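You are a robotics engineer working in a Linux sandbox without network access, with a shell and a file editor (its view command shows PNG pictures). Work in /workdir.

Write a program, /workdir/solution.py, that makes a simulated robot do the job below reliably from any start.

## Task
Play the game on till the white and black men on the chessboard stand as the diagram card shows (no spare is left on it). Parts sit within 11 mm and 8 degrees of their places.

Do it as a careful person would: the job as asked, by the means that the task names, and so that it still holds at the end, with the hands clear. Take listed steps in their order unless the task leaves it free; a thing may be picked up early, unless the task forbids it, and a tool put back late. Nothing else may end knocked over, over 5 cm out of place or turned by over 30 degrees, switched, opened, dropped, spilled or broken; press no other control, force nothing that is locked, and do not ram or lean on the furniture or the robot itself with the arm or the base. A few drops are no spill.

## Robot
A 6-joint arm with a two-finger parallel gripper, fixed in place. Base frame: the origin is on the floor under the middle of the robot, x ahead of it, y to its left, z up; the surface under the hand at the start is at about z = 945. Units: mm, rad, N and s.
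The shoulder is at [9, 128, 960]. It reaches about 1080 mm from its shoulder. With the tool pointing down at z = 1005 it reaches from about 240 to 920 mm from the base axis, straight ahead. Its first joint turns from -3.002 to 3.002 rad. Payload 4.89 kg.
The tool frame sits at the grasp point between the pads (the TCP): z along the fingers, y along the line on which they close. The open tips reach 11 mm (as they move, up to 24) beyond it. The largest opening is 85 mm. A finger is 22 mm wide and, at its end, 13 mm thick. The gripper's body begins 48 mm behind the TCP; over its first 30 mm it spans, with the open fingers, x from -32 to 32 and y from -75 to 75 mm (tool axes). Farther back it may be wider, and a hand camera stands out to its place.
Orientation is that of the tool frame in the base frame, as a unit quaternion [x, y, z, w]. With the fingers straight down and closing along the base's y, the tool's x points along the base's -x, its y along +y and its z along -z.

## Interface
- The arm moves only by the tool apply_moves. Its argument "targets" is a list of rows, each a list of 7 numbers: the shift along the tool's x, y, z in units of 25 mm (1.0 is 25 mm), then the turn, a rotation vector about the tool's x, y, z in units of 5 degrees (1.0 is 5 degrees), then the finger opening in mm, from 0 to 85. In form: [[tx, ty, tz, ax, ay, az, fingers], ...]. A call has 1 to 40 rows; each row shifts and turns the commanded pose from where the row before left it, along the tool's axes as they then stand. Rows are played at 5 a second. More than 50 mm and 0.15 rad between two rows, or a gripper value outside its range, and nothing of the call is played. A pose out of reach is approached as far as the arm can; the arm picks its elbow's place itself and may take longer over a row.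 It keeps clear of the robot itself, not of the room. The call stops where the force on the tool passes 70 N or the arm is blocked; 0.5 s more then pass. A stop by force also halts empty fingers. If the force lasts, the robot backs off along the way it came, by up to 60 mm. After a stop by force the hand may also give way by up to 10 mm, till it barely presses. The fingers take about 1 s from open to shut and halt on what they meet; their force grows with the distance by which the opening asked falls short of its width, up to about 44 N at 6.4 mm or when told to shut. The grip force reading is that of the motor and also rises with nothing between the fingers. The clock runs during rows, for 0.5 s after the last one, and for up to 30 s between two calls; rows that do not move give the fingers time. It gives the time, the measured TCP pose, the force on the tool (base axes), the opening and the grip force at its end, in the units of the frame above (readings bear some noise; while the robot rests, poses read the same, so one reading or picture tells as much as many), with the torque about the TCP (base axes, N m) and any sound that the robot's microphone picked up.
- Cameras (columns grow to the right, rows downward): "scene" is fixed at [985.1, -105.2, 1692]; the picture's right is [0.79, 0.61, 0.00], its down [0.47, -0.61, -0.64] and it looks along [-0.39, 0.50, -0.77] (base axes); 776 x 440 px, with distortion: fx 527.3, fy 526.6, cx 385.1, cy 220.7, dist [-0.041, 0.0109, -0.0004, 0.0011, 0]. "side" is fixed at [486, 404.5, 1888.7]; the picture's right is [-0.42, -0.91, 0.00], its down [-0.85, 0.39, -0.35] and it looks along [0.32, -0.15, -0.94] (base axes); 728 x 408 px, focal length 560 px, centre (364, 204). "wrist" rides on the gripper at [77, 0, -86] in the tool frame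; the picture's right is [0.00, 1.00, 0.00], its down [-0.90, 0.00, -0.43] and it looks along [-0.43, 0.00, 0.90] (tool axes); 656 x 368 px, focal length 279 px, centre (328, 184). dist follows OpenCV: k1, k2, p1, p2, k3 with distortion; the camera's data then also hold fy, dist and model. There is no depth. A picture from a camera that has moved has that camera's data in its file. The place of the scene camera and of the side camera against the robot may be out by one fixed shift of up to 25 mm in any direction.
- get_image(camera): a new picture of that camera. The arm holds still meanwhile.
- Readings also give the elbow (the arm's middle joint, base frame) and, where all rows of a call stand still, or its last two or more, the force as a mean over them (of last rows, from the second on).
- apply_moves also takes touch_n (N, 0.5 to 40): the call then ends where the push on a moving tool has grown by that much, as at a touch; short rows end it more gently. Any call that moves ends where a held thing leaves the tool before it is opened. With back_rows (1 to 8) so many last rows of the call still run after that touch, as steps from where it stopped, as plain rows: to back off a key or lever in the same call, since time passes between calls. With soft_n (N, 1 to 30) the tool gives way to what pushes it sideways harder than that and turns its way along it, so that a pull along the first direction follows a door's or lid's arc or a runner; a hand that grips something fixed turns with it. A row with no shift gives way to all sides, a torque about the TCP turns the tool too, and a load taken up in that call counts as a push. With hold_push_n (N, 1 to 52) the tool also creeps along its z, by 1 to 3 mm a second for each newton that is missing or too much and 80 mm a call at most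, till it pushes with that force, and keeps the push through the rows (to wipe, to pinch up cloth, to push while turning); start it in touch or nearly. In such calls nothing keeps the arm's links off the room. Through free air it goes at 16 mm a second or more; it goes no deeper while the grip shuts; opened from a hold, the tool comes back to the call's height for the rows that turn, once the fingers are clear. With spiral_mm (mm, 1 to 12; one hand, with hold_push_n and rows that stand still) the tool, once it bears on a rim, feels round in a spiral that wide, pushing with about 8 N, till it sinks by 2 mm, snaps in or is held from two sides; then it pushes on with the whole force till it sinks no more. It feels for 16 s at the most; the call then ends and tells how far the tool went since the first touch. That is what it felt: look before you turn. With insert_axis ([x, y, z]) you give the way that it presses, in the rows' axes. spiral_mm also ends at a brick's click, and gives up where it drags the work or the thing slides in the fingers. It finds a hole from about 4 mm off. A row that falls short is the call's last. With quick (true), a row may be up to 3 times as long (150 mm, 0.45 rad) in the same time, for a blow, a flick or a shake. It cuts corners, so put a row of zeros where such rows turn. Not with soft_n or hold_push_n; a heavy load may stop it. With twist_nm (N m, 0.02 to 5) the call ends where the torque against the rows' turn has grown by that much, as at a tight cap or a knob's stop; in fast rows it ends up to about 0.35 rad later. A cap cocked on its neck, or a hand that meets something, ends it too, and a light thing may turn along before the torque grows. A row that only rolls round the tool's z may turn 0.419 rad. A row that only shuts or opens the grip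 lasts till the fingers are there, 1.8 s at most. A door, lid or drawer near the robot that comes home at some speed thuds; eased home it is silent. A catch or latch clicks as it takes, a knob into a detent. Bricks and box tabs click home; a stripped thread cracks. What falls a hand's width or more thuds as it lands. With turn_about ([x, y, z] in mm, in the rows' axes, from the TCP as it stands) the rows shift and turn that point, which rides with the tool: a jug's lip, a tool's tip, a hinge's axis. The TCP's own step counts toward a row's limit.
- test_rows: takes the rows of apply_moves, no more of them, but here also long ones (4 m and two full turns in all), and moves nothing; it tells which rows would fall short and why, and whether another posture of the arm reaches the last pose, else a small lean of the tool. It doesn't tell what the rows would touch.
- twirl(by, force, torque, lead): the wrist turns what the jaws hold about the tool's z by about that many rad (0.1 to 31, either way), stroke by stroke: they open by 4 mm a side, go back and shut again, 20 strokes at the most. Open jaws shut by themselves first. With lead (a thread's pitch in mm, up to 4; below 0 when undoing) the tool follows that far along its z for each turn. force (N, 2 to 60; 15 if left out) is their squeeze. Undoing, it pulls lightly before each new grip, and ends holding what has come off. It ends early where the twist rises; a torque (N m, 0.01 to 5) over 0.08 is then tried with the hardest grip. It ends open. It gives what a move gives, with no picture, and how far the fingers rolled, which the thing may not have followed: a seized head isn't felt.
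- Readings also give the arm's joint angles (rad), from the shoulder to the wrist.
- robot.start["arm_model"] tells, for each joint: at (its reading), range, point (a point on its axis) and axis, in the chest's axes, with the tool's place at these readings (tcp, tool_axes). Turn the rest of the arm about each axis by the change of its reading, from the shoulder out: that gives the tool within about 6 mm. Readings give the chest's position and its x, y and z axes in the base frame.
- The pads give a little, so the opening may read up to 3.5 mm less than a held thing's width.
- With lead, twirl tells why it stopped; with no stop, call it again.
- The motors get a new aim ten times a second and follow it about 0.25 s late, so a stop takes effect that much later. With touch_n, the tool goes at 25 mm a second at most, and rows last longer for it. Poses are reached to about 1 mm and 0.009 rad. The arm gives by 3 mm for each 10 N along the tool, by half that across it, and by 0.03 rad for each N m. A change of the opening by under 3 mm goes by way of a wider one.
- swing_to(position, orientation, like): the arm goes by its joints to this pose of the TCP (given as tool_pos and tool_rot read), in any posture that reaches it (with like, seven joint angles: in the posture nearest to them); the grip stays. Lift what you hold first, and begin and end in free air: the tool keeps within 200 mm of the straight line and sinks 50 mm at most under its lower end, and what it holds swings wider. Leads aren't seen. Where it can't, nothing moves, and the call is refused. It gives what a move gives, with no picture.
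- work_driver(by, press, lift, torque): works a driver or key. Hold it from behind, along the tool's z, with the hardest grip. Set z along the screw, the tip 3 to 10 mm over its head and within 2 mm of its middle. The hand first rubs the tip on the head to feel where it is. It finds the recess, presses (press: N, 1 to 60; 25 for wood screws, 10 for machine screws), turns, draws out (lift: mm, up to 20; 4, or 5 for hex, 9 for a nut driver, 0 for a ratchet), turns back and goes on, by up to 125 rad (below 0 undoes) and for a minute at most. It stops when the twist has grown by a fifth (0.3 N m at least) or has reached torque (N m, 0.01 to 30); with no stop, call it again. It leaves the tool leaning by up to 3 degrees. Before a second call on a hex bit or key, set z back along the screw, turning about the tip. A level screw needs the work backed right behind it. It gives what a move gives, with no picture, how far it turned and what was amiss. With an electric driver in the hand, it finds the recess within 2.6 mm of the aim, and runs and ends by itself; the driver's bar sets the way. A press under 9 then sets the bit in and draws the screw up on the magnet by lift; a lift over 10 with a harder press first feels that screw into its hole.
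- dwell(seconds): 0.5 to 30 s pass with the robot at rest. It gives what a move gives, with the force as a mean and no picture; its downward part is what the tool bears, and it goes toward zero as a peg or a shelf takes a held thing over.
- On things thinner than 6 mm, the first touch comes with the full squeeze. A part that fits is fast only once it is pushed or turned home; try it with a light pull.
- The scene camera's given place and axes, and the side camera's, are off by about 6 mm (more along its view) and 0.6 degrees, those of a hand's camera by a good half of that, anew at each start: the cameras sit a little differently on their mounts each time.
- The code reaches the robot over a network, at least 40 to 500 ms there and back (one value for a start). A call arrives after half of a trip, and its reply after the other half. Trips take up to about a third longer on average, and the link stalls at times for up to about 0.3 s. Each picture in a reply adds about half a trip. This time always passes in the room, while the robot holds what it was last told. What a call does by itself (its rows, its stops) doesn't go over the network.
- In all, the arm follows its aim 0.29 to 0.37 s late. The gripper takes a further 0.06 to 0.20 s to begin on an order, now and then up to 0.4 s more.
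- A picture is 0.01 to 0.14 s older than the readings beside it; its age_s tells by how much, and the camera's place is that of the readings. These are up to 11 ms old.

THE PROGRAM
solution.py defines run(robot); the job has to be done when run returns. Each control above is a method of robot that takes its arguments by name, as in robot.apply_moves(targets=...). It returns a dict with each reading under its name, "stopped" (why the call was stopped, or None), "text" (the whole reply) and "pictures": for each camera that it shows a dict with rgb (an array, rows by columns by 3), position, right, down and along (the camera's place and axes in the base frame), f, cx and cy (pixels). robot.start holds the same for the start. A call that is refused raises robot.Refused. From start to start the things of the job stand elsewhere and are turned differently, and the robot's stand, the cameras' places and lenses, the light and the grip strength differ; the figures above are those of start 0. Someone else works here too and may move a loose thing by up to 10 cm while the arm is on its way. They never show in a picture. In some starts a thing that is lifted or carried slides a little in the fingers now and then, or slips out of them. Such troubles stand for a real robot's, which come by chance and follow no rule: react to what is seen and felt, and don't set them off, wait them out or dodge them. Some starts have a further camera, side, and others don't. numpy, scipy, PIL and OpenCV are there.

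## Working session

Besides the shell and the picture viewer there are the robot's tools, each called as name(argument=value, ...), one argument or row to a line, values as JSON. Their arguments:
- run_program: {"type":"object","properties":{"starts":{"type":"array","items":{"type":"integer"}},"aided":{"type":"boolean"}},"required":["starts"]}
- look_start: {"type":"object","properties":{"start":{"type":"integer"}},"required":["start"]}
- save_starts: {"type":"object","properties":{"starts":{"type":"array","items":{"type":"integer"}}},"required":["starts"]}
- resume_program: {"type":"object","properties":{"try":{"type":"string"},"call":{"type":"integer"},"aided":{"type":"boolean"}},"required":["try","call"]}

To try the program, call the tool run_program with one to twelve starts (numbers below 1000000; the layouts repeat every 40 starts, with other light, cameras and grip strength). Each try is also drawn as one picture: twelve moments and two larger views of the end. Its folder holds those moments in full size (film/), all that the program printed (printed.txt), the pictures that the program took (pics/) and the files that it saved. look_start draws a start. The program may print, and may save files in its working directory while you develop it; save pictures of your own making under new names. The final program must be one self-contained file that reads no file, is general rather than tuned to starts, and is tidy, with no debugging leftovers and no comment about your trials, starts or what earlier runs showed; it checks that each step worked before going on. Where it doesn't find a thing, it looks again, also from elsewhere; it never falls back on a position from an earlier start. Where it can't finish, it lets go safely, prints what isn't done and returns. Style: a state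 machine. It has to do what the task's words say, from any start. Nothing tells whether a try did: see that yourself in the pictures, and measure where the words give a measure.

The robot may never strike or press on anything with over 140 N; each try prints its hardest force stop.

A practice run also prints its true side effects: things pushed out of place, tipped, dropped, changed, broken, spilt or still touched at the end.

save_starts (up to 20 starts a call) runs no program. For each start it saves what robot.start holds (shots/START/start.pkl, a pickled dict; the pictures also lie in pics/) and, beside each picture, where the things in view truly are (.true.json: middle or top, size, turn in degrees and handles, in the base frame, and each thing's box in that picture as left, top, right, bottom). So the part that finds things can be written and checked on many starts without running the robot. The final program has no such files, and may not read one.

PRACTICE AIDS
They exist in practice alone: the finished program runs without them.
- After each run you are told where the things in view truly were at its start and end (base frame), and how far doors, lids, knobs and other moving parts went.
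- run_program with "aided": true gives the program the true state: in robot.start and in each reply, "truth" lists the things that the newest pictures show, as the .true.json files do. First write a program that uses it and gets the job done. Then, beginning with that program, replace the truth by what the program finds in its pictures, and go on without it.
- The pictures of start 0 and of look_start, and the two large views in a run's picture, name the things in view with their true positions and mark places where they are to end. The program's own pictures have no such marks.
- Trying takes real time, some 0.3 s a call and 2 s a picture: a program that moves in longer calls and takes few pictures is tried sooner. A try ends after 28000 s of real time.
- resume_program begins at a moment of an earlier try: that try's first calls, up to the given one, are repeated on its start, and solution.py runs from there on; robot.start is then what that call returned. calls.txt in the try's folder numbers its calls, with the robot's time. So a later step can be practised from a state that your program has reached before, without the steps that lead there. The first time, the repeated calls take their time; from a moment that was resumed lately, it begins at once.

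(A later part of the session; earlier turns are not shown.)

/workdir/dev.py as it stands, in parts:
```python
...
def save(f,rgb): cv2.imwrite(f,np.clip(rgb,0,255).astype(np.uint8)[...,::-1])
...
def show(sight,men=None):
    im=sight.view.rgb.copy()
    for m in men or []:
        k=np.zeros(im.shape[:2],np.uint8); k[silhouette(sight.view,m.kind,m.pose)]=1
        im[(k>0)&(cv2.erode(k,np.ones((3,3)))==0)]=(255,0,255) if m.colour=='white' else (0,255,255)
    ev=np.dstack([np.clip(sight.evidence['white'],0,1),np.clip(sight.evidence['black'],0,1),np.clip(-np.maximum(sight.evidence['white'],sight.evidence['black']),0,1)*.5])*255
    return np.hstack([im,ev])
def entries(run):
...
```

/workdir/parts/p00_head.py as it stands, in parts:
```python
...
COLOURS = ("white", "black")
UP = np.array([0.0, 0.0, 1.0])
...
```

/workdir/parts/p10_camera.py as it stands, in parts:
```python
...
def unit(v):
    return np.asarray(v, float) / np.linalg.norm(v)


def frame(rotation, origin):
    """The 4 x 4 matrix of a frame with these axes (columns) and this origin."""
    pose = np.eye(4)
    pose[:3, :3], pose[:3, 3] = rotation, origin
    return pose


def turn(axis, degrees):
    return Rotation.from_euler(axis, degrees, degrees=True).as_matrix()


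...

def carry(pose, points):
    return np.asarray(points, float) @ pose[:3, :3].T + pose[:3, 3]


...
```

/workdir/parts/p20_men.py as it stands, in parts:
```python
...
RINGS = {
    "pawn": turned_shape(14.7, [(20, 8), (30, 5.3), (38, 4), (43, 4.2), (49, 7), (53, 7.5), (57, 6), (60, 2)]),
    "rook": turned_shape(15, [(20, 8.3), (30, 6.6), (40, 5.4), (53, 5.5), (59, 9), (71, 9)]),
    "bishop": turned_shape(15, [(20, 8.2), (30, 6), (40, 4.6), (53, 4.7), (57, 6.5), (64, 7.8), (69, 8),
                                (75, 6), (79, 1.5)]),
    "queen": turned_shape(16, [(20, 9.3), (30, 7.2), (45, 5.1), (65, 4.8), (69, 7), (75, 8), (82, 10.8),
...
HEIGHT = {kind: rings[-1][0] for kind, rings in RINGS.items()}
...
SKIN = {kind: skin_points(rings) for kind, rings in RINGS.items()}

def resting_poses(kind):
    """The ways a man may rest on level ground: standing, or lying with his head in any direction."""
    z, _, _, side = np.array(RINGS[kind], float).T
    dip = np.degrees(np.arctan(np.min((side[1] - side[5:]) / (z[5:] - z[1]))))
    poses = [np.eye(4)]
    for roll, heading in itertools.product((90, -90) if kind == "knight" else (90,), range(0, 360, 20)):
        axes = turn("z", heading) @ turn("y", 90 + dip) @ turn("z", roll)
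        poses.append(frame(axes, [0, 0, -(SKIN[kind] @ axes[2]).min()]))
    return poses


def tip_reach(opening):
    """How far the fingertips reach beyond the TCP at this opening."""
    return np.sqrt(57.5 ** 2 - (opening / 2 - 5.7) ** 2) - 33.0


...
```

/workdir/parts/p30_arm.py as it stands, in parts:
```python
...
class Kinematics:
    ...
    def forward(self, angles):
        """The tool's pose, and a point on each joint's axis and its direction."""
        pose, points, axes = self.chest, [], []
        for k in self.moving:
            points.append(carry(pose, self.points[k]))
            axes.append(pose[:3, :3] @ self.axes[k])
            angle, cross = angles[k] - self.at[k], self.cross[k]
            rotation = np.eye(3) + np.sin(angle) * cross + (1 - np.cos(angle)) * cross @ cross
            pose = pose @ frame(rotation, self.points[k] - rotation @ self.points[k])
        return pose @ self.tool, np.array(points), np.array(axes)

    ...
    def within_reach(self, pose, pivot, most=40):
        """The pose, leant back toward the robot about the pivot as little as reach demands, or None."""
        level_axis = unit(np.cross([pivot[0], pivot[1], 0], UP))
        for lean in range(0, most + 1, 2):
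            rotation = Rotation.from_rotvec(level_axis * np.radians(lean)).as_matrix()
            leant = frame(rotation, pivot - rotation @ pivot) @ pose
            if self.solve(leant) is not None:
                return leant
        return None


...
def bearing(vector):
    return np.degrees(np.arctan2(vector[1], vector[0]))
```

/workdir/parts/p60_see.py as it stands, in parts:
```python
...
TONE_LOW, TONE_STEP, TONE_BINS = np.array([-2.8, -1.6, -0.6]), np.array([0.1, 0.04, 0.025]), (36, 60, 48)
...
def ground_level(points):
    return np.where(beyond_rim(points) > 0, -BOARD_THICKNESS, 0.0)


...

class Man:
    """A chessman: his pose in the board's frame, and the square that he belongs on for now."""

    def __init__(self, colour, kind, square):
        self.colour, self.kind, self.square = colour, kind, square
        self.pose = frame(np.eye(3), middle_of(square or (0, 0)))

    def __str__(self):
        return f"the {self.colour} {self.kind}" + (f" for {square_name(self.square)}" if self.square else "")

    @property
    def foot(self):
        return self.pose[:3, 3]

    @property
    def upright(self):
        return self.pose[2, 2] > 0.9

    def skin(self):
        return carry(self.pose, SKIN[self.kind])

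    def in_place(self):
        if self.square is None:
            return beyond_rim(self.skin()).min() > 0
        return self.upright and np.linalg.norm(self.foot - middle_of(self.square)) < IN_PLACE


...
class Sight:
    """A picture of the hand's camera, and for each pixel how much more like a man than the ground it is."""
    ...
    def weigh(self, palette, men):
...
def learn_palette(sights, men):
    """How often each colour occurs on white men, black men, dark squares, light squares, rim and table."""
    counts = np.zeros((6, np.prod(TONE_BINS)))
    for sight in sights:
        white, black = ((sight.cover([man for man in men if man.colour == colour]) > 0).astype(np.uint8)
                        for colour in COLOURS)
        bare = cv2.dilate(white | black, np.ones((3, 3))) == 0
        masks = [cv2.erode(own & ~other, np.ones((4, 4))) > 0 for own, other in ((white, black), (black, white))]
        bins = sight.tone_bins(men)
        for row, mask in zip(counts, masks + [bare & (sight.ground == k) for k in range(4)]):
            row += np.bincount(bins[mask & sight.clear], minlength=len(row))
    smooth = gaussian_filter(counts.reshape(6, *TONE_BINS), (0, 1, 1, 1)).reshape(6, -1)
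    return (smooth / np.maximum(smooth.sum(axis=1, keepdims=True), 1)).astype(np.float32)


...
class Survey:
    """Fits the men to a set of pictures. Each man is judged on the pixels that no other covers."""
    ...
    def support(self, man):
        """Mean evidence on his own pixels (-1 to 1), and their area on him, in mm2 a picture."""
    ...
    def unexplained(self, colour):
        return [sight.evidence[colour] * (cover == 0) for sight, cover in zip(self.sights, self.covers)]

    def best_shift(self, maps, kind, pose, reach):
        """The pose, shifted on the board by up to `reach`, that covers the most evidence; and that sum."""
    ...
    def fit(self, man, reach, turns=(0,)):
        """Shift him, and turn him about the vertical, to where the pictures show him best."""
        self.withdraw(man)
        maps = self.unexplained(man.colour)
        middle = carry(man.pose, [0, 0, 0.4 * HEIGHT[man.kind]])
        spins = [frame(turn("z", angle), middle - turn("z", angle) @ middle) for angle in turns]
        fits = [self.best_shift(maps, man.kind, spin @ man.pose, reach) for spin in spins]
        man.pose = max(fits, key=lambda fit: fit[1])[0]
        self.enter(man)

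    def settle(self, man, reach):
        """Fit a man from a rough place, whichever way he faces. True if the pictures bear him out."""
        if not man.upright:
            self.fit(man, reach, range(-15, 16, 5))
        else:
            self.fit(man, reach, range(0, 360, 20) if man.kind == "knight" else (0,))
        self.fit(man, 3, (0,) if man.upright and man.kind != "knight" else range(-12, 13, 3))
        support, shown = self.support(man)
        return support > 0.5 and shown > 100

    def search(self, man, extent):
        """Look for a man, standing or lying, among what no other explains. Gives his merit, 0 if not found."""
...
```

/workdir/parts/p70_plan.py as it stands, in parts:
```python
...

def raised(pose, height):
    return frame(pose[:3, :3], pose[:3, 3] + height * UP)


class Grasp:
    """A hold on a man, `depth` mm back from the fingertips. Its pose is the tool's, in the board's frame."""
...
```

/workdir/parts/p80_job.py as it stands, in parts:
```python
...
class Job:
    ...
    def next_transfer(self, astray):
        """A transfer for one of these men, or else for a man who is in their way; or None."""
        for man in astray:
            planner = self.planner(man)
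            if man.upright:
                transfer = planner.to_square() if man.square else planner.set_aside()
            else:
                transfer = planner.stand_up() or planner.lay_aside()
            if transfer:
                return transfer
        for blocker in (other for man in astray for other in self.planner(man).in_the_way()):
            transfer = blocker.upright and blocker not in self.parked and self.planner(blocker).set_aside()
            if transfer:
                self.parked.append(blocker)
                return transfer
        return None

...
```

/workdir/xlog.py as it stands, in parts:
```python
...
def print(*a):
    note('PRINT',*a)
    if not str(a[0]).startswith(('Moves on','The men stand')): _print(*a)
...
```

View /workdir/v/top.png

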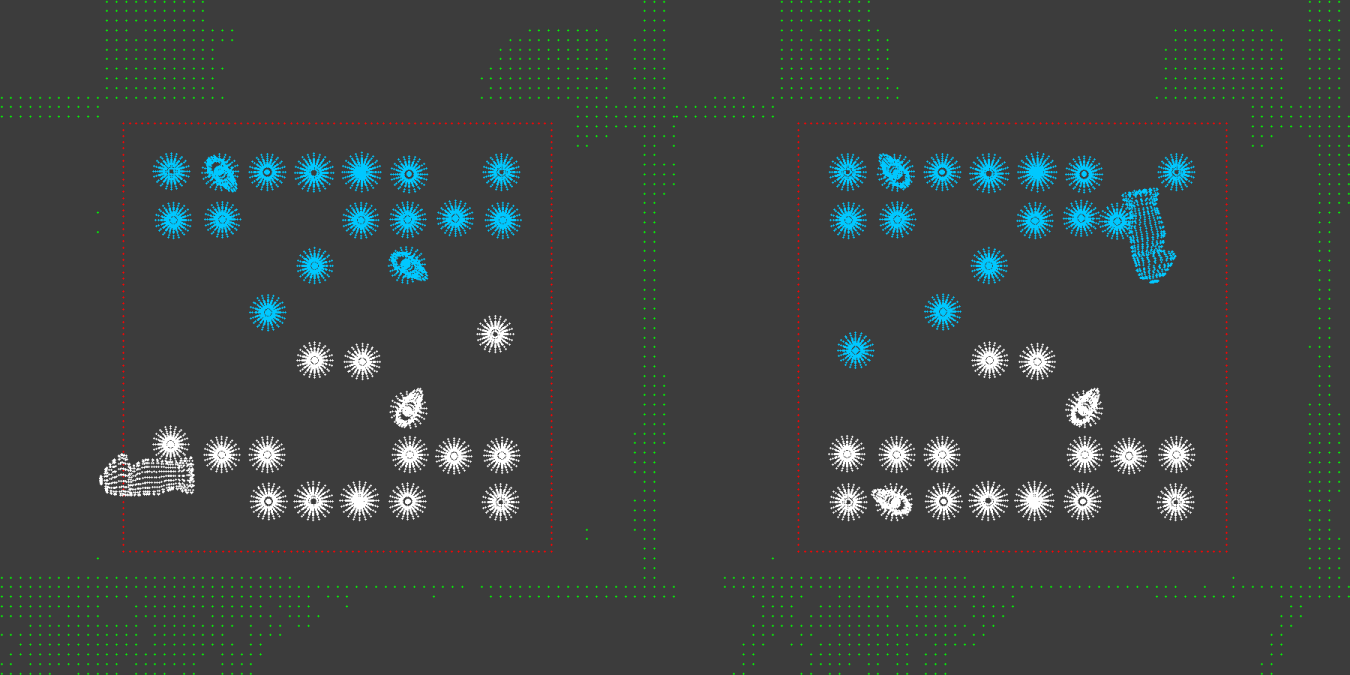

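```bash
cd /workdir && cat > t16.py <<'EOF'
from t15 import *
es,pal=entries('014_start4')
print([(e[0],round(e[1].gap)) for e in es][:16])
grp=es[1:7]; b=es[7][2]; men=es[7][3]
sights=[Sight(e[1],b).weigh(pal,men) for e in grp]
ims=[show(s,[]) for s in sights]
save('v/ov.png',cv2.resize(np.vstack(ims[:5]),None,fx=.85,fy=.85,interpolation=cv2.INTER_AREA))
EOF
python t16.py
```

```text
[('p22', 26), ('p29', 85), ('p31', 85), ('p33', 85), ('p35', 85), ('p37', 85), ('p39', 85), ('p41', 85), ('p43', 85), ('p45', 85), ('p47', 85), ('p49', 85), ('p51', 85), ('p53', 85), ('p55', 85), ('p57', 85)]
```

View /workdir/v/ov.png

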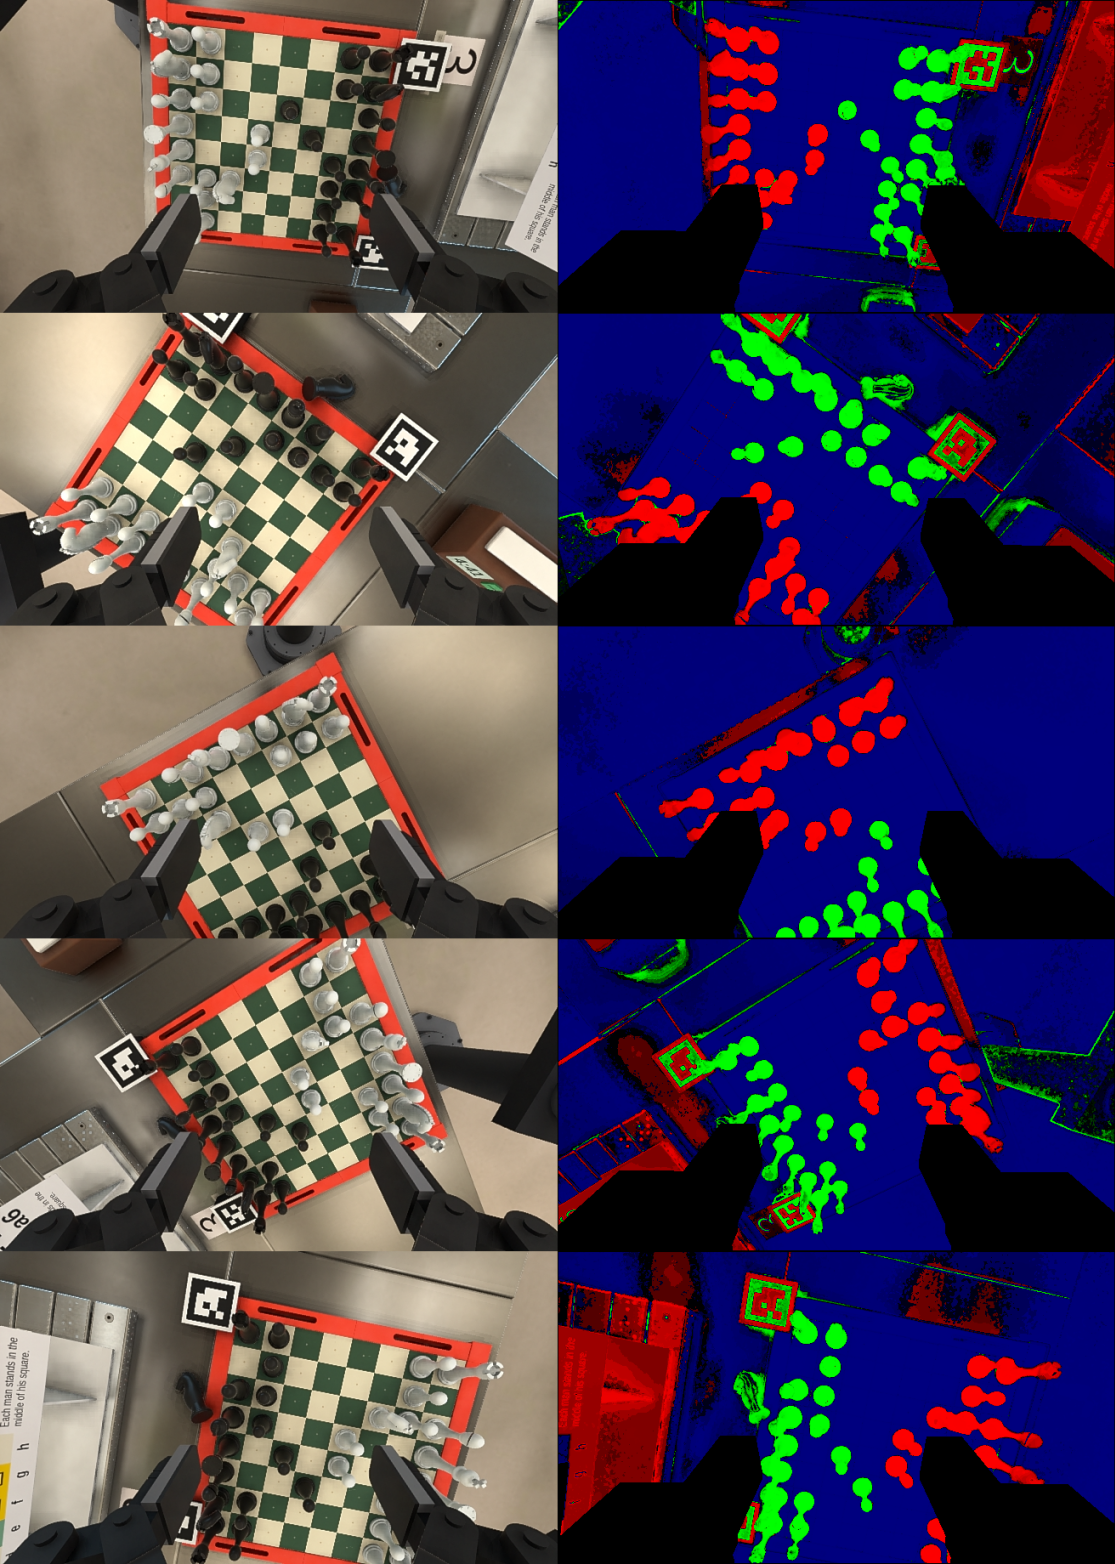

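```bash
cd /workdir && cp -r parts parts_015 && python - <<'EOF'
import re
def sub(f,a,b,n=1):
    s=open(f).read(); assert s.count(a)==n,(f,a,s.count(a)); open(f,'w').write(s.replace(a,b))
# geometry helpers
sub('parts/p10_camera.py','''def carry(pose, points):''','''def about(pivot, rotation):
    """The motion that turns things about this point."""
    return frame(rotation, pivot - rotation @ pivot)


def raised(pose, height):
    return frame(pose[:3, :3], pose[:3, 3] + height * UP)


def carry(pose, points):''')
sub('parts/p70_plan.py','''def raised(pose, height):
    return frame(pose[:3, :3], pose[:3, 3] + height * UP)


''','')
sub('parts/p30_arm.py','pose @ frame(rotation, self.points[k] - rotation @ self.points[k])','pose @ about(self.points[k], rotation)')
sub('parts/p30_arm.py','''            rotation = Rotation.from_rotvec(level_axis * np.radians(lean)).as_matrix()
            leant = frame(rotation, pivot - rotation @ pivot) @ pose
''','''            leant = about(pivot, Rotation.from_rotvec(level_axis * lean, degrees=True).as_matrix()) @ pose
''')
sub('parts/p60_see.py','''        middle = carry(man.pose, [0, 0, 0.4 * HEIGHT[man.kind]])
        spins = [frame(turn("z", angle), middle - turn("z", angle) @ middle) for angle in turns]
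        fits = [self.best_shift(maps, man.kind, spin @ man.pose, reach) for spin in spins]
''','''        middle = carry(man.pose, [0, 0, 0.4 * HEIGHT[man.kind]])
        fits = [self.best_shift(maps, man.kind, about(middle, turn("z", angle)) @ man.pose, reach) for angle in turns]
''')
sub('parts/p60_see.py','''class Man:
''','''def at_rest(kind, pose):
    """A lying man's pose, tipped and lowered till he rests on what is under him: board, table or both."""
    weight, level_axis = carry(pose, [0, 0, 0.3 * HEIGHT[kind]]), unit(np.cross(UP, pose[:3, 2]))
    tipped = [about(weight, Rotation.from_rotvec(level_axis * tip, degrees=True).as_matrix()) @ pose
              for tip in range(-30, 31)]
    skins = np.array([carry(pose, SKIN[kind]) for pose in tipped])
    lifts = (ground_level(skins) - skins[..., 2]).max(axis=1)
    return raised(tipped[np.argmin(lifts)], lifts.min())


def resting_poses(kind):
    """The ways a man may rest on level ground: standing, or lying with his head in any direction."""
    lying = [at_rest(kind, frame(turn("y", 90) @ turn("z", roll), [0, 0, 0]))
             for roll in ((90, -90) if kind == "knight" else (90,))]
    return [np.eye(4)] + [frame(turn("z", heading), [0, 0, 0]) @ pose
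                          for pose in lying for heading in range(0, 360, 20)]


class Man:
''')
s=open('parts/p20_men.py').read()
s=s[:s.index('def resting_poses')]+s[s.index('def tip_reach'):]
open('parts/p20_men.py','w').write(s)
sub('parts/p60_see.py','''        if not man.upright:
            self.fit(man, reach, range(-15, 16, 5))
        else:
            self.fit(man, reach, range(0, 360, 20) if man.kind == "knight" else (0,))
''','''        if man.upright:
            self.fit(man, reach, range(0, 360, 20) if man.kind == "knight" else (0,))
        for _ in range(0 if man.upright else 2):
            self.fit(man, reach, range(-15, 16, 5))
            man.pose = at_rest(man.kind, man.pose)
''')
sub('parts/p60_see.py','''    smooth = gaussian_filter(counts.reshape(6, *TONE_BINS), (0, 1, 1, 1)).reshape(6, -1)
''','''    sharp, broad = (gaussian_filter(counts.reshape(6, *TONE_BINS), (0, *blur)).reshape(6, -1)
                    for blur in ((1, 1, 1), (2, 8, 10)))
    smooth = sharp + np.array([0.3, 0.3, 0, 0, 0, 0])[:, None] * broad
''')
EOF
cat > t16.py <<'EOF'
from t15 import *
def broaden(pal):
    p=pal.reshape(6,*TONE_BINS).copy(); b=gaussian_filter(p,(0,2,8,10)); p[:2]=(p[:2]+W*b[:2])/(1+W); return p.reshape(6,-1)
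W=float(sys.argv[1])
for k in RINGS: print(k,[ (round(np.degrees(np.arccos(p[2,2]))),p[:3,3]) for p in resting_poses(k)[1::18]])
es,pal=entries('014_start4'); pal=broaden(pal)
grp=es[1:7]; b=es[7][2]; men=es[7][3]
kn=Man('black','knight',(5,5))
sights=[Sight(e[1],b).weigh(pal,men) for e in grp]
S=Survey(sights,men); t=time.time(); print(S.search(kn,290),kn.foot,bearing(kn.pose[:3,2]),kn in S.drawn and S.support(kn),time.time()-t)
ims=[show(s,[kn]) for s in sights]
es,pal=entries('014_start1'); pal=broaden(pal)
grp=es[-10:]; b=es[-1][2]; men=es[-1][3]; grp=[e for e in grp if e[1].gap>80]
sights=[Sight(e[1],b).weigh(pal,men) for e in grp]
pw=next(m for m in men if m.square==(0,1)); S=Survey(sights,men); print(S.settle(pw,7),pw.foot,carry(pw.pose,[0,0,30]),np.degrees(np.arccos(pw.pose[2,2])),S.support(pw))
print(S.search(pw,290),pw.foot,carry(pw.pose,[0,0,30]),np.degrees(np.arccos(pw.pose[2,2])),S.support(pw))
ims=[ims[1],ims[4]]+[show(s,[pw]) for s in sights[:2]]
save('v/ov.png',cv2.resize(np.vstack(ims),None,fx=.85,fy=.85,interpolation=cv2.INTER_AREA))
EOF
python t16.py 0.3
```

```text
pawn [(98, array([ 0.18,  0.  , 15.11]))]
rook [(95, array([ 0.08,  0.  , 15.29]))]
bishop [(96, array([ 0.13,  0.  , 15.34]))]
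queen [(93, array([ 0.04,  0.  , 16.19]))]
king [(95, array([ 0.11,  0.  , 16.29]))]
knight [(98, array([ 0.22,  0.  , 15.48])), (98, array([ 0.22,  0.  , 15.48]))]
2017.1104 [ 15.13 175.33  15.38] 39.99999999999999 (np.float64(0.5363724340686414), np.float64(1038.1552949030781)) 4.124378204345703
True [-174.64  -62.88   15.18] [-200.77  -63.79    0.47] 119.35915336501388 (np.float64(0.679513912477355), np.float64(811.3909922641936))
4101.0234 [-174.58  -62.89   14.99] [-200.8   -63.81    0.44] 118.99999999999997 (np.float64(0.6768548196837524), np.float64(815.0319489037879))
```

View /workdir/v/ov.png

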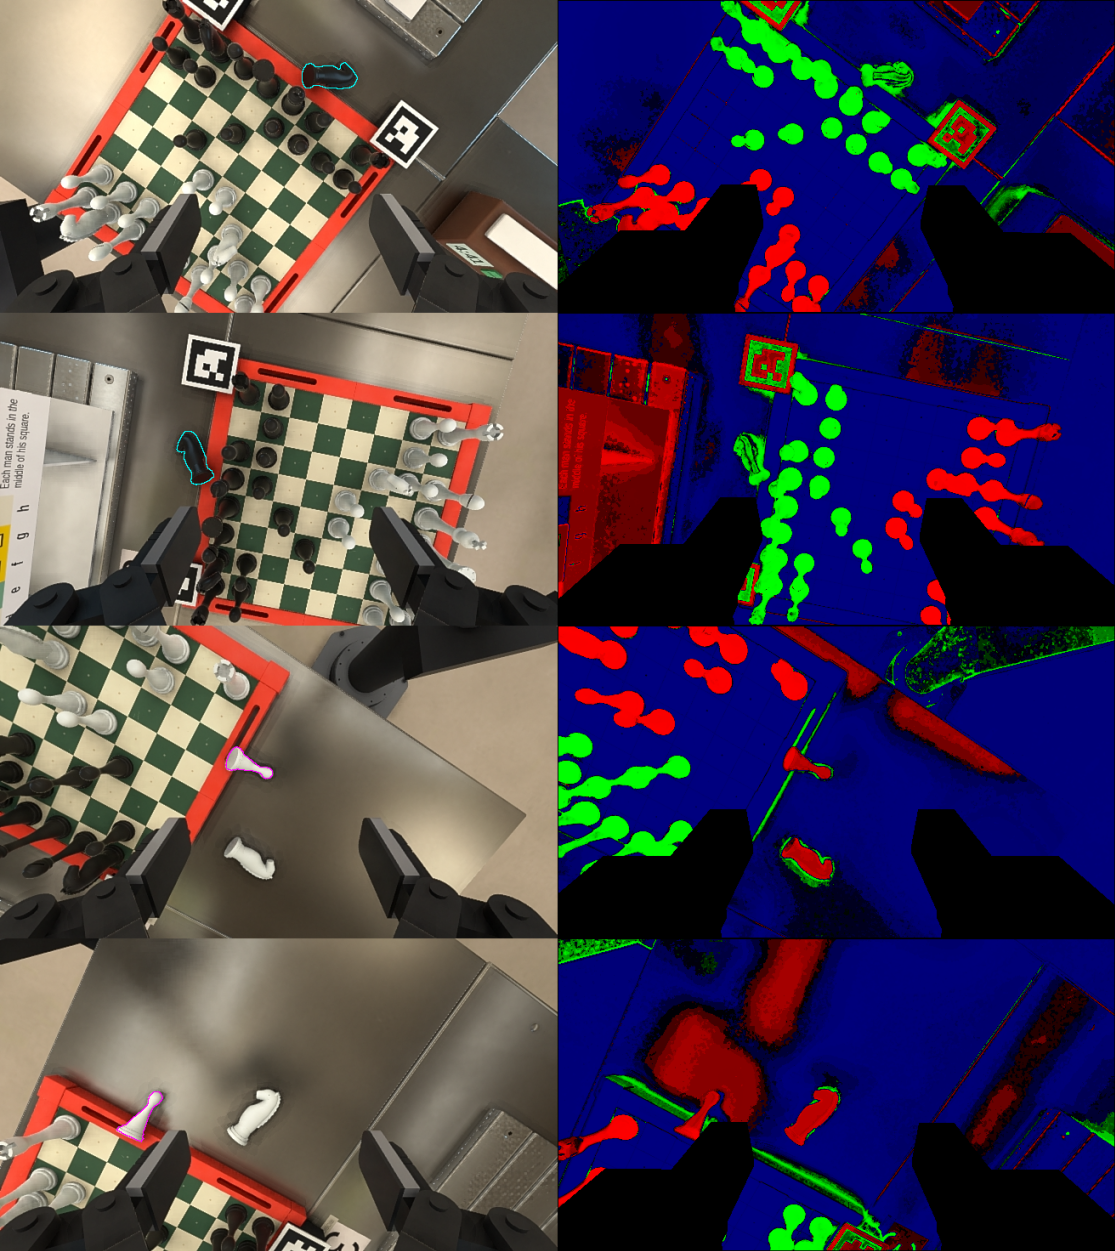

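```bash
cd /workdir && cat > t17.py <<'EOF'
from dev import *
import sys
def broaden(pal,W):
    p=pal.reshape(6,*TONE_BINS).copy(); b=gaussian_filter(p,(0,2,8,10)); p[:2]=(p[:2]+W*b[:2])/(1+W); return p.reshape(6,-1)
for run in sys.argv[1:]:
    run=run.split('/')[-1]; es,pal0=entries(run); out=[]
    for W in (0,0.3):
        pal=broaden(pal0,W); blob=[]; sup=[]
        for n,v,b,men,_,_ in es:
            s=Sight(v,b).weigh(pal,men); S=Survey([s],men)
            blob.append(max(cv2.erode(((S.unexplained(c)[0]>0.5)&(s.ground<2)).astype(np.uint8),np.ones((9,9))).sum() for c in COLOURS))
            blob[-1]=(blob[-1],max(cv2.erode(((S.unexplained(c)[0]>0.5)&(s.ground<2)).astype(np.uint8),np.ones((7,7))).sum() for c in COLOURS))
            sup.append(min([a for a,sh in map(S.support,men) if sh>450],default=1))
        out.append(f'W{W} blob {np.max(blob,axis=0)} sup {min(sup):.2f}')
    print(run,*out,flush=True)
EOF
(python t17.py runs/013_* > v/a.txt &  python t17.py runs/015_* > v/b.txt; wait); cat v/a.txt v/b.txt
```

```text
013_start1 W0 blob [0 0] sup 0.51 W0.3 blob [0 0] sup 0.52
013_start10 W0 blob [19 96] sup 0.34 W0.3 blob [ 3 45] sup 0.36
013_start11 W0 blob [ 0 30] sup 0.49 W0.3 blob [ 0 30] sup 0.49
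013_start12 W0 blob [0 0] sup 0.58 W0.3 blob [0 0] sup 0.58
013_start13 W0 blob [ 0 39] sup 0.46 W0.3 blob [ 0 38] sup 0.46
013_start14 W0 blob [ 3 25] sup 0.43 W0.3 blob [ 3 25] sup 0.43
013_start16 W0 blob [0 0] sup 0.42 W0.3 blob [0 0] sup 0.45
013_start18 W0 blob [0 0] sup 0.29 W0.3 blob [0 0] sup 0.30
013_start2 W0 blob [0 0] sup 0.45 W0.3 blob [0 0] sup 0.49
013_start20 W0 blob [0 0] sup 0.57 W0.3 blob [0 0] sup 0.52
013_start21 W0 blob [0 0] sup 0.49 W0.3 blob [0 0] sup 0.47
013_start6 W0 blob [0 0] sup 0.39 W0.3 blob [0 0] sup 0.41
015_start1003 W0 blob [0 0] sup 0.56 W0.3 blob [0 0] sup 0.56
015_start1005 W0 blob [0 0] sup 0.51 W0.3 blob [0 0] sup 0.49
015_start1007 W0 blob [0 0] sup 0.43 W0.3 blob [0 0] sup 0.46
015_start1008 W0 blob [0 0] sup 0.46 W0.3 blob [0 0] sup 0.45
015_start1009 W0 blob [0 0] sup 0.57 W0.3 blob [0 0] sup 0.57
015_start1015 W0 blob [10 40] sup 0.55 W0.3 blob [10 40] sup 0.56
015_start1017 W0 blob [0 0] sup 0.53 W0.3 blob [0 0] sup 0.53
015_start1019 W0 blob [0 0] sup 0.42 W0.3 blob [0 0] sup 0.40
015_start1022 W0 blob [0 0] sup 0.44 W0.3 blob [0 0] sup 0.42
015_start1023 W0 blob [0 0] sup 0.39 W0.3 blob [0 0] sup 0.40
015_start1024 W0 blob [0 0] sup 0.47 W0.3 blob [0 0] sup 0.45
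015_start1025 W0 blob [0 0] sup 0.59 W0.3 blob [0 0] sup 0.58
```

```bash
cd /workdir && grep -n "DELIB" runs/014_start*/out.txt; sed -n '/^tell_sides/,/DELIBERATE/p' runs/014_start2/out.txt | cut -c1-220 | grep -v picture | head -70
```

```text
runs/014_start0/out.txt:94:DELIBERATE DROP of the white bishop for e2 at [  51.6 -128.   122.4]
runs/014_start1/out.txt:56:DELIBERATE DROP of the white knight for c3 at [ -97.  -137.6  121.8]
runs/014_start2/out.txt:110:DELIBERATE DROP of the white pawn for a2 at [-137.3  -90.6   74.5]
runs/014_start3/out.txt:56:DELIBERATE DROP of the white knight for c3 at [ -91.9 -128.2  150.4]
runs/014_start4/out.txt:38:DELIBERATE DROP of the black knight for f6 at [ 89.5 129.5 150.4]
runs/014_start5/out.txt:38:DELIBERATE DROP of the black knight for f6 at [ 95.8 137.5 151.6]
tell_sides 
survey 
  off [] lost []
choose 
choose 
approach the black knight for f6 from [ 98.2 137.8   0. ] up 1.0 to [58.6 58.6  0. ] up 1.0
   [21] t=66.5 rows 17 at [ 97.5 139.9 144.8] gap 25.3 0.1 F [-0.4, 0.2, -0.5]  
grip 
   [23] t=71.2 rows 10 at [ 96.5 139.2  63.7] gap 25.3 0.0 F [0.3, 0.1, 0.7]  
   [24] t=73.1 rows 3 at [ 96.5 139.1  63.8] gap 15.9 36.7 F [-0.3, 0.3, -0.4]  
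carry_over 
   [25] t=77.6 rows 18 at [57.8 60.2 92.5] gap 15.9 37.0 F [0.8, -0.1, 0.1]  
set_down 
   [26] t=81.3 rows 15 at [56.9 60.7 67.6] gap 15.5 36.9 F [-0.3, -0.4, 0.9] stopped in row 14: the force on the tool 
   [27] t=83.2 rows 3 at [56.9 60.7 67.6] gap 22.1 0.2 F [-0.6, -0.4, -0.5]  
   [28] t=86.1 rows 10 at [ 56.7  58.6 149.2] gap 22.1 0.1 F [0.4, 0.0, 0.7]  
check_move 
  placed the black knight for f6 [-0.7  1.3  0. ]
choose 
choose 
approach the white knight for c3 from [ -98.2 -137.3    0. ] up 1.0 to [-58.6 -58.6   0. ] up 1.0
   [30] t=95.4 rows 32 at [ -96.8 -137.9  145.6] gap 24.9 0.1 F [-0.3, -0.2, -0.8]  
grip 
   [32] t=100.0 rows 10 at [ -97.5 -138.3   64. ] gap 24.9 0.0 F [-0.5, 0.3, -0.3]  
   [33] t=102.0 rows 3 at [ -97.5 -138.3   64.2] gap 16.5 37.1 F [0.7, -0.2, -1.0]  
      TRUTH chess knight [472.0, 194.0, 1002.0] [-100.8 -137.    37.8] yaw 105.0 tilt 0 [963.0, 1040.0]
carry_over 
   [34] t=104.8 rows 18 at [ -81.8 -112.   149.8] gap 0.0 27.4 F [0.6, 0.0, -0.4] stopped in row 11: the held thing left t 
      TRUTH chess rook [443.0, 219.0, 999.0] [-139.1 -139.1   34.8] yaw -163.0 tilt 0 [963.0, 1034.0]
      TRUTH chess knight [447.0, 253.0, 974.0] [-159.8 -111.8    9.8] yaw 51.0 tilt 96 [955.0, 993.0]
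      TRUTH chess pawn [479.0, 254.0, 993.0] [-137.4  -88.9   28.8] yaw -122.0 tilt 0 [963.0, 1023.0]
PRINT Setback: the white knight for c3 is not in the fingers as he should be.
recover 
measure_board 
   [35] t=107.9 rows 11 at [-29.4   8.4 256.9] gap 85.2 0.0 F [-0.8, 0.3, 0.0]  
   [37] t=111.8 rows 13 at [ 48.   71.6 221. ] gap 85.2 0.1 F [-0.6, 0.2, -0.4]  
   [39] t=117.5 rows 22 at [-31.7 -61.3 221.3] gap 85.2 0.1 F [0.0, 0.7, -0.2]  
   [41] t=122.6 rows 19 at [ 45.2   3.3 259.2] gap 85.2 0.1 F [-0.3, -0.2, -1.3]  
   [43] t=125.9 rows 10 at [ 29.2  76.4 222.9] gap 85.2 0.0 F [-0.9, -0.9, 0.3]  
   [45] t=131.6 rows 22 at [ -5.6 -60.  297.8] gap 85.2 0.0 F [-0.1, -0.6, 1.3]  
  cpu 5.4
survey 
  off ['the white pawn for a2 [-137.3  -90.6    0. ]', 'the white knight for c3 [-121.4 -110.4   15.4] lying -175'] lost []
  cpu 7.7
choose 
  cpu 8.7
approach the white rook for a1 from [-138.4 -139.     0. ] up 1.0 to [132.   0.   0.] up 1.0
   [47] t=156.9 rows 13 at [-138.4 -139.9  144.6] gap 27.4 0.1 F [0.5, 0.0, -0.5]  
grip 
   [49] t=161.4 rows 8 at [-136.8 -140.9   68.7] gap 27.4 0.2 F [-0.3, 0.3, 0.2]  
   [50] t=163.3 rows 3 at [-136.9 -140.9   68.7] gap 18.6 36.6 F [0.6, 0.7, 0.0]  
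      TRUTH chess rook [444.0, 218.0, 999.0] [-137.2 -139.5   34.4] yaw -163.0 tilt 2 [963.0, 1035.0]
carry_over 
   [51] t=171.8 rows 38 at [132.7   0.5  99.2] gap 18.6 37.5 F [0.2, -0.2, 0.1]  
      TRUTH chess rook [736.0, 132.0, 1030.0] [132.5   1.8  65.4] yaw -163.0 tilt 2 [994.0, 1066.0]
set_down 
   [52] t=175.9 rows 15 at [133.2   1.8  68.6] gap 18.6 36.7 F [0.3, -0.2, 2.1] stopped in row 15: the force on the tool 
      TRUTH chess rook [737.0, 133.0, 999.0] [132.5   3.2  34.4] yaw -163.0 tilt 2 [963.0, 1035.0]
   [53] t=177.6 rows 3 at [133.2   1.8  68.6] gap 23.6 0.0 F [-0.3, -0.2, 0.2]  
      TRUTH chess rook [737.0, 134.0, 999.0] [131.8   3.9  34.4] yaw -163.0 tilt 0 [963.0, 1034.0]
   [54] t=180.1 rows 8 at [131.2   1.5 146.1] gap 23.6 0.0 F [0.2, 0.5, 0.6]  
check_move 
  placed the white rook for a1 [268.  139.3   0. ]
choose 
  cpu 5.5
approach the white pawn for a2 from [-137.3  -90.6    0. ] up 1.0 to [-132.  -24.    0.] up 1.0
   [56] t=189.0 rows 10 at [-134.8  -91.2  145.2] gap 23.6 0.1 F [0.1, 0.5, 0.0]  
grip 
   [58] t=193.8 rows 10 at [-135.3  -91.6   59.3] gap 23.6 0.0 F [-1.0, -0.2, -0.6]  
   [59] t=195.8 rows 3 at [-135.3  -91.6   59.4] gap 15.2 37.2 F [-0.7, 0.3, 0.2]  
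```

```bash
cd /workdir && cat slides.py; for r in 009 010 011 012 013 014; do echo == $r; python slides.py $r 2>&1 | cut -c1-170; done; grep -l "left t" runs/*/out.txt runs/*/calls.txt runs/*/printed.txt 2>/dev/null
```

```text
import sys,glob,re
for f in sorted(glob.glob(f'runs/{sys.argv[1]}_*/out.txt')):
    out=[];st='';z0=None
    for l in open(f):
        if l.strip() and not l.startswith(' '):
            st=l.split()[0]; k=0
            if st=='approach': nm=l.split()[5]
        m=re.search(r'at \[(.*?)\] gap ([\d.]+) ([\d.]+)',l)
        if m:
            k+=1; z=float(m[1].split()[2]); g=float(m[2])
            if st=='grip': z0,g0,f0=z,g,m[3]
            if st=='set_down' and k==1: out.append(f'{nm} {z-z0:+.1f}/{g-g0:+.1f}'+('' if 'stopped' in l else '!'))
    print(f.split('/')[1][4:],f0,' '.join(out))
== 009
Traceback (most recent call last):
  File "/workdir/slides.py", line 13, in <module>
    print(f.split('/')[1][4:],f0,' '.join(out))
                              ^^
NameError: name 'f0' is not defined. Did you mean: 'f'?
== 010
start0 44.1 f6 +0.1/+0.0 c3 -0.3/+0.0 e6 +0.3/+0.0 e2 +0.2/+0.0 e7 -0.1/+0.0 g1 +0.1/+0.0 f1 +0.2/+0.0 a6 +0.0/+0.0
start19 33.3 f6 +0.0/+0.0 c3 -0.1/+0.0 e6 +0.1/+0.0 e2 -0.1/+0.0 e7 +0.1/+0.0 g1 +0.0/+0.0 f1 +0.1/+0.0 a6 +0.1/+0.0
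== 011
start10 32.2 f6 +0.1/+0.0 c3 +0.2/+0.0 e2 +0.2/+0.0
start15 22.0 f6 +0.2/+0.0 c3 +0.3/+0.0 e6 +0.2/+0.0 e2 +0.2/+0.0 e7 -0.1/+0.0 g1 -0.2/+0.0 f1 +0.2/+0.0 a6 -0.2/+0.0
start17 44.8 f6 +0.9/+0.0 c3 -0.1/+0.0 e6 +0.3/+0.0 e2 -0.4/+0.0 e7 -0.1/+0.0 g1 -0.1/+0.0 f1 -0.2/+0.0 a6 +0.2/+0.0
start3 42.1 f6 +0.2/+0.0 c3 +5.1/-0.8 e6 -0.2/+0.0 e2 +0.0/+0.0 e7 -0.1/+0.0 g1 +0.2/+0.0 f1 +0.1/+0.0 a6 -0.1/+0.0
start4 34.3 f6 +0.0/+0.0 c3 +0.0/+0.0 e6 +0.0/+0.0 e2 -0.1/+0.0 e7 +0.2/+0.0 g1 +0.1/+0.0 f1 +0.1/+0.0 a6 -0.1/+0.0
start5 43.7 f6 +0.5/+0.0 c3 +0.1/+0.0 e6 +0.0/+0.0 e2 +0.1/+0.0 e7 -0.1/+0.0 g1 -0.1/+0.0 f1 +0.0/+0.0 a6 -0.1/+0.0
start6 34.8 f6 +0.9/+0.0
start7 34.0 f6 -0.1/+0.0 c3 -0.2/+0.0 e6 +0.1/+0.0 e2 -0.2/+0.0 e7 -0.2/+0.0 g1 +0.0/+0.0 f1 +0.3/+0.0 a6 +0.2/+0.0
start8 39.3 f6 +0.5/-0.7 c3 +0.0/+0.0 e6 +0.0/+0.0 e2 +0.0/+0.0 e7 -0.3/+0.0 g1 -0.2/+0.0 f1 +0.1/+0.0 a6 +0.0/+0.0
start9 23.4 f6 -0.1/+0.0 c3 +2.3/-0.7 e6 +0.1/+0.0 e2 +0.0/+0.0 e7 -0.1/+0.0 g1 -0.1/+0.0 f1 +0.2/+0.0 a6 -0.1/+0.0
== 012
== 013
start1 28.8 f6 -0.2/+0.0 c3 -0.2/+0.0 e6 -0.2/+0.0 e2 -0.2/+0.0 e7 +0.0/+0.0 g1 +0.2/+0.0 f1 -0.3/+0.0 a6 +0.4/+0.0
start10 31.8 f6 +18.5/-2.5 c3 -0.1/+0.0 e6 +0.1/+0.0 e2 -0.2/+0.0 e7 +0.1/+0.0 g1 +0.2/+0.0 f1 -0.1/+0.0 a6 +0.1/+0.0
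start11 22.8 f6 +1.9/-0.7 c3 +0.0/+0.0 e6 +0.1/+0.0 e2 +0.0/+0.0 e7 +0.1/+0.0 g1 -0.2/+0.0 f1 -0.1/+0.0 a6 -0.1/+0.0
start12 22.9 f6 +0.2/+0.0 c3 +0.0/+0.0 e6 -0.1/+0.0 e2 +0.1/+0.0 e7 +0.0/+0.0 g1 -0.1/+0.0 f1 -0.3/+0.0 a6 +0.1/+0.0
start13 20.4 f6 +0.1/+0.0 c3 +0.1/+0.0 e6 +0.1/+0.0 e2 +0.0/+0.0 e7 +0.0/+0.0 g1 +0.3/+0.0 f1 -0.1/+0.0 a6 -0.3/+0.0
start14 32.8 f6 +0.2/+0.0 c3 -0.2/+0.0 e6 -0.1/+0.0 e2 +0.1/+0.0 e7 +0.0/+0.0 g1 +0.1/+0.0 f1 +0.1/+0.0 a6 +0.1/+0.0
start16 23.9 f6 +3.8/-0.5 c3 -0.3/+0.0 e6 +0.1/+0.0 e2 +0.2/+0.0 e7 -0.1/+0.0 g1 -0.2/+0.0 f1 +0.0/+0.0 a6 +0.2/+0.0
start18 36.9 f6 -0.4/+0.0 c3 +0.2/+0.0 e6 -0.1/+0.0 e2 +0.2/+0.0 e7 -0.2/+0.0 g1 +0.2/+0.0 f1 -0.2/+0.0 a6 -0.3/+0.0
start2 36.9 f6 +2.4/-0.4 c3 +4.9/-0.9 e6 +0.0/+0.0 e2 +0.0/+0.0 e7 +0.0/+0.0 g1 -0.2/+0.0 f1 +0.1/+0.0 a6 -0.2/+0.0
start20 32.0 f6 +0.3/+0.0 c3 -0.2/+0.0 e6 +0.1/+0.0 e2 +0.1/+0.0 e7 +0.0/+0.0 g1 -0.2/+0.0 f1 +0.0/+0.0 a6 -0.2/+0.0
start21 32.7 f6 +0.5/+0.0 c3 -0.2/+0.0 e6 -0.1/+0.0 e2 +0.0/+0.0 e7 +0.2/+0.0 g1 -0.2/+0.0 f1 +0.2/+0.0 a6 +0.1/+0.0
start6 35.0 f6 +1.0/+0.0 c3 +0.2/+0.0 e6 -0.2/+0.0 e2 -0.1/+0.0 e7 +0.2/+0.0 g1 +0.1/+0.0 f1 -0.1/+0.0 a6 -0.1/+0.0
== 014
start0 43.4 f6 +0.2/+0.0 c3 -0.2/+0.0 e6 -0.1/+0.0 e2 -0.1/+0.0 e7 +1.0/+0.0 g1 +0.0/+0.0 f1 +0.0/+0.0 a6 -0.3/+0.0
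start1 28.8 f6 -0.1/+0.0 b2 -0.3/+0.0 c3 -17.9/+0.0
start2 37.2 f6 +3.8/-0.4 a1 -0.1/+0.0
start3 42.4 f6 +0.4/+0.0 e6 +0.0/+0.0 e2 +0.1/+0.0 e7 +0.0/+0.0 g1 -0.2/+0.0 f1 +0.0/+0.0 a6 -0.2/+0.0
start4 33.6 c3 -0.1/+0.0 e6 -0.1/+0.0 e2 +0.3/+0.0 e7 +0.1/+0.0 g1 +0.2/+0.0 f1 +0.0/+0.0 a6 +0.2/+0.0
start5 43.6 h7 +0.1/+0.0
runs/014_start2/out.txt
```

```bash
cd /workdir && for s in 1019 1008; do echo == $s; awk '/^approach/{print $0} /^(grip|carry_over|set_down)/{f=1} /^check_move/{f=0} f&&/\[[0-9]+\] t=/{print}' runs/015_start$s/out.txt | cut -c1-130 | head -21; done; python t11.py 2 10 19
```

```text
== 1019
approach the black knight for f6 from [ 98.2 137.8   0. ] up 1.0 to [58.6 58.6  0. ] up 1.0
   [23] t=59.6 rows 10 at [ 96.1 138.8  64.2] gap 25.1 0.1 F [-0.1, 0.2, -0.2]  
   [24] t=61.4 rows 3 at [ 96.1 138.8  64.2] gap 16.1 23.8 F [0.5, 0.0, 0.1]  
   [25] t=65.7 rows 18 at [57.1 59.9 92.2] gap 16.1 23.6 F [0.2, 0.4, 0.3]  
   [26] t=69.5 rows 15 at [56.5 60.2 64.2] gap 16.1 23.9 F [-0.9, -0.3, 0.8] stopped in row 15: the force on the tool 
   [27] t=71.3 rows 3 at [56.5 60.2 64.1] gap 23.1 0.0 F [0.5, 0.3, -0.4]  
   [28] t=74.0 rows 10 at [ 56.8  59.4 145. ] gap 23.1 0.1 F [0.3, -0.2, 1.0]  
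approach the white knight for c3 from [ -98.8 -137.3    0. ] up 1.0 to [-58.6 -58.6   0. ] up 1.0
   [32] t=87.4 rows 10 at [ -99.7 -137.1   64.8] gap 25.6 0.1 F [0.1, -0.3, -0.3]  
   [33] t=89.1 rows 3 at [ -99.7 -137.1   64.8] gap 16.0 23.3 F [0.0, 0.3, -0.2]  
   [34] t=93.5 rows 18 at [-58.5 -58.4  93. ] gap 16.0 23.8 F [0.5, -0.3, 0.2]  
   [35] t=97.2 rows 15 at [-58.5 -58.4  64.6] gap 16.0 23.6 F [-0.4, -0.1, 0.5] stopped in row 15: the force on the tool 
   [36] t=98.8 rows 3 at [-58.6 -58.4  64.6] gap 22.8 0.1 F [-0.5, -0.1, 0.5]  
   [37] t=101.5 rows 10 at [-58.3 -58.6 146.5] gap 22.8 0.0 F [-1.0, -0.2, -0.9]  
approach the black pawn for e6 from [19.5 97.6  0. ] up 1.0 to [19.5 58.6  0. ] up 1.0
   [41] t=114.4 rows 8 at [19.7 97.3 68.3] gap 24.2 0.2 F [-0.5, -0.1, 0.4]  
   [42] t=116.1 rows 3 at [19.7 97.2 68.4] gap 15.4 23.8 F [-1.6, -0.2, 0.8]  
   [43] t=117.9 rows 5 at [18.7 60.  83. ] gap 15.4 23.6 F [-0.4, 0.6, -0.2]  
   [44] t=120.0 rows 8 at [19.4 59.1 71.4] gap 15.4 24.3 F [-0.2, 0.5, -0.9] stopped in row 7: the force on the tool  
   [45] t=121.8 rows 3 at [19.3 57.9 71.2] gap 20.9 0.1 F [-1.0, -0.6, -0.9]  
   [46] t=124.1 rows 8 at [ 19.7  58.7 148. ] gap 20.9 0.1 F [0.1, -0.4, 0.5]  
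== 1008
approach the black knight for f6 from [ 98.2 137.8   0. ] up 1.0 to [58.6 58.6  0. ] up 1.0
   [23] t=58.4 rows 10 at [ 96.3 139.2  65.2] gap 26.0 0.0 F [0.0, -0.6, 0.4]  
   [24] t=60.1 rows 3 at [ 96.3 139.2  65. ] gap 15.9 21.0 F [0.3, 0.2, -0.6]  
   [25] t=64.5 rows 18 at [56.3 61.  94.2] gap 15.9 21.1 F [0.2, -0.6, -0.8]  
   [26] t=68.0 rows 15 at [57.2 59.1 67.2] gap 15.4 21.1 F [0.3, -0.9, 1.1] stopped in row 15: the force on the tool 
   [27] t=69.6 rows 3 at [56.9 59.9 67.3] gap 22.3 0.0 F [-0.3, -0.4, 0.5]  
   [28] t=72.4 rows 10 at [ 57.9  58.9 148.4] gap 22.3 0.0 F [0.4, 0.6, 0.8]  
approach the white knight for c3 from [ -98.8 -137.3    0. ] up 1.0 to [-58.6 -58.6   0. ] up 1.0
   [32] t=85.3 rows 10 at [ -98.5 -137.5   63.8] gap 25.5 0.0 F [-0.6, -0.1, 0.4]  
   [33] t=87.1 rows 3 at [ -98.5 -137.5   63.9] gap 15.9 21.3 F [-0.7, 0.2, 0.5]  
   [34] t=91.5 rows 18 at [-58.8 -59.4  93.3] gap 15.9 20.5 F [0.2, 0.4, -0.9]  
   [35] t=95.2 rows 15 at [-58.7 -58.8  63.8] gap 15.9 20.9 F [-0.7, 0.2, 0.0] stopped in row 15: the force on the tool 
   [36] t=96.7 rows 3 at [-58.7 -58.8  63.7] gap 23.2 0.1 F [-0.5, 1.1, 0.4]  
   [37] t=99.5 rows 10 at [-58.7 -59.3 146.5] gap 23.2 0.1 F [0.3, -0.3, 0.1]  
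approach the black pawn for e6 from [19.5 97.6  0. ] up 1.0 to [19.5 58.6  0. ] up 1.0
   [41] t=113.1 rows 8 at [18.5 97.8 68.2] gap 23.8 0.1 F [0.4, -0.3, 1.1]  
   [42] t=114.9 rows 3 at [18.5 97.8 68.3] gap 15.3 20.3 F [-0.5, -0.2, 0.6]  
   [43] t=116.7 rows 5 at [19.7 57.5 82.9] gap 15.3 20.3 F [-0.4, 0.0, -0.7]  
   [44] t=119.1 rows 8 at [19.8 58.4 68.1] gap 15.3 21.2 F [0.0, 0.5, 0.1] stopped in row 8: the force on the tool  
   [45] t=120.8 rows 3 at [19.8 58.4 68.1] gap 20.8 0.0 F [-0.1, -0.6, 0.6]  
   [46] t=123.2 rows 8 at [ 19.3  58.4 144.2] gap 20.8 0.1 F [-0.3, -0.4, 0.0]  
2 677 g8 r4.1 l86 t0/0 s0 d17 1s | b1 r3.5 l86 t0/0 s0 d17 1s | e7 r2.2 l14 t0/0 s0 d9 3s | f1 r6.9 l44 t6/0 s0 d13 3s | f8 r6.6 l44 t6/0 s0 d13 3s | e1 r6.8 l14 t6/0 s0 d17 2s | h1 r6.2 l122 t0/0 s0 d13 3s | a7 r7.0 l14 t6/0 s0 d17 2s
10 715 g8 r4.1 l86 t0/0 s0 d17 1s | b1 r3.5 l86 t0/0 s0 d17 1s | e7 r2.3 l14 t0/0 s0 d9 3s | f1 r7.0 l44 t6/0 s0 d13 2s | f8 r6.8 l44 t12/0 s0 d17 2s | e1 r6.9 l14 t6/0 s0 d17 2s | h1 r5.2 l122 t0/0 s0 d17 2s | a7 r7.0 l14 t6/0 s0 d17 2s
19 657 g8 r4.1 l86 t0/0 s0 d17 1s | b1 r3.5 l86 t0/0 s0 d17 1s | e7 r2.5 l14 t0/0 s0 d9 2s | f1 r6.6 l44 t6/0 s0 d13 3s | f8 r6.7 l44 t6/0 s0 d13 2s | e1 r7.0 l14 t6/0 s0 d17 2s | h1 r5.8 l122 t0/0 s0 d13 3s | a7 r7.0 l14 t6/0 s0 d17 2s
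```

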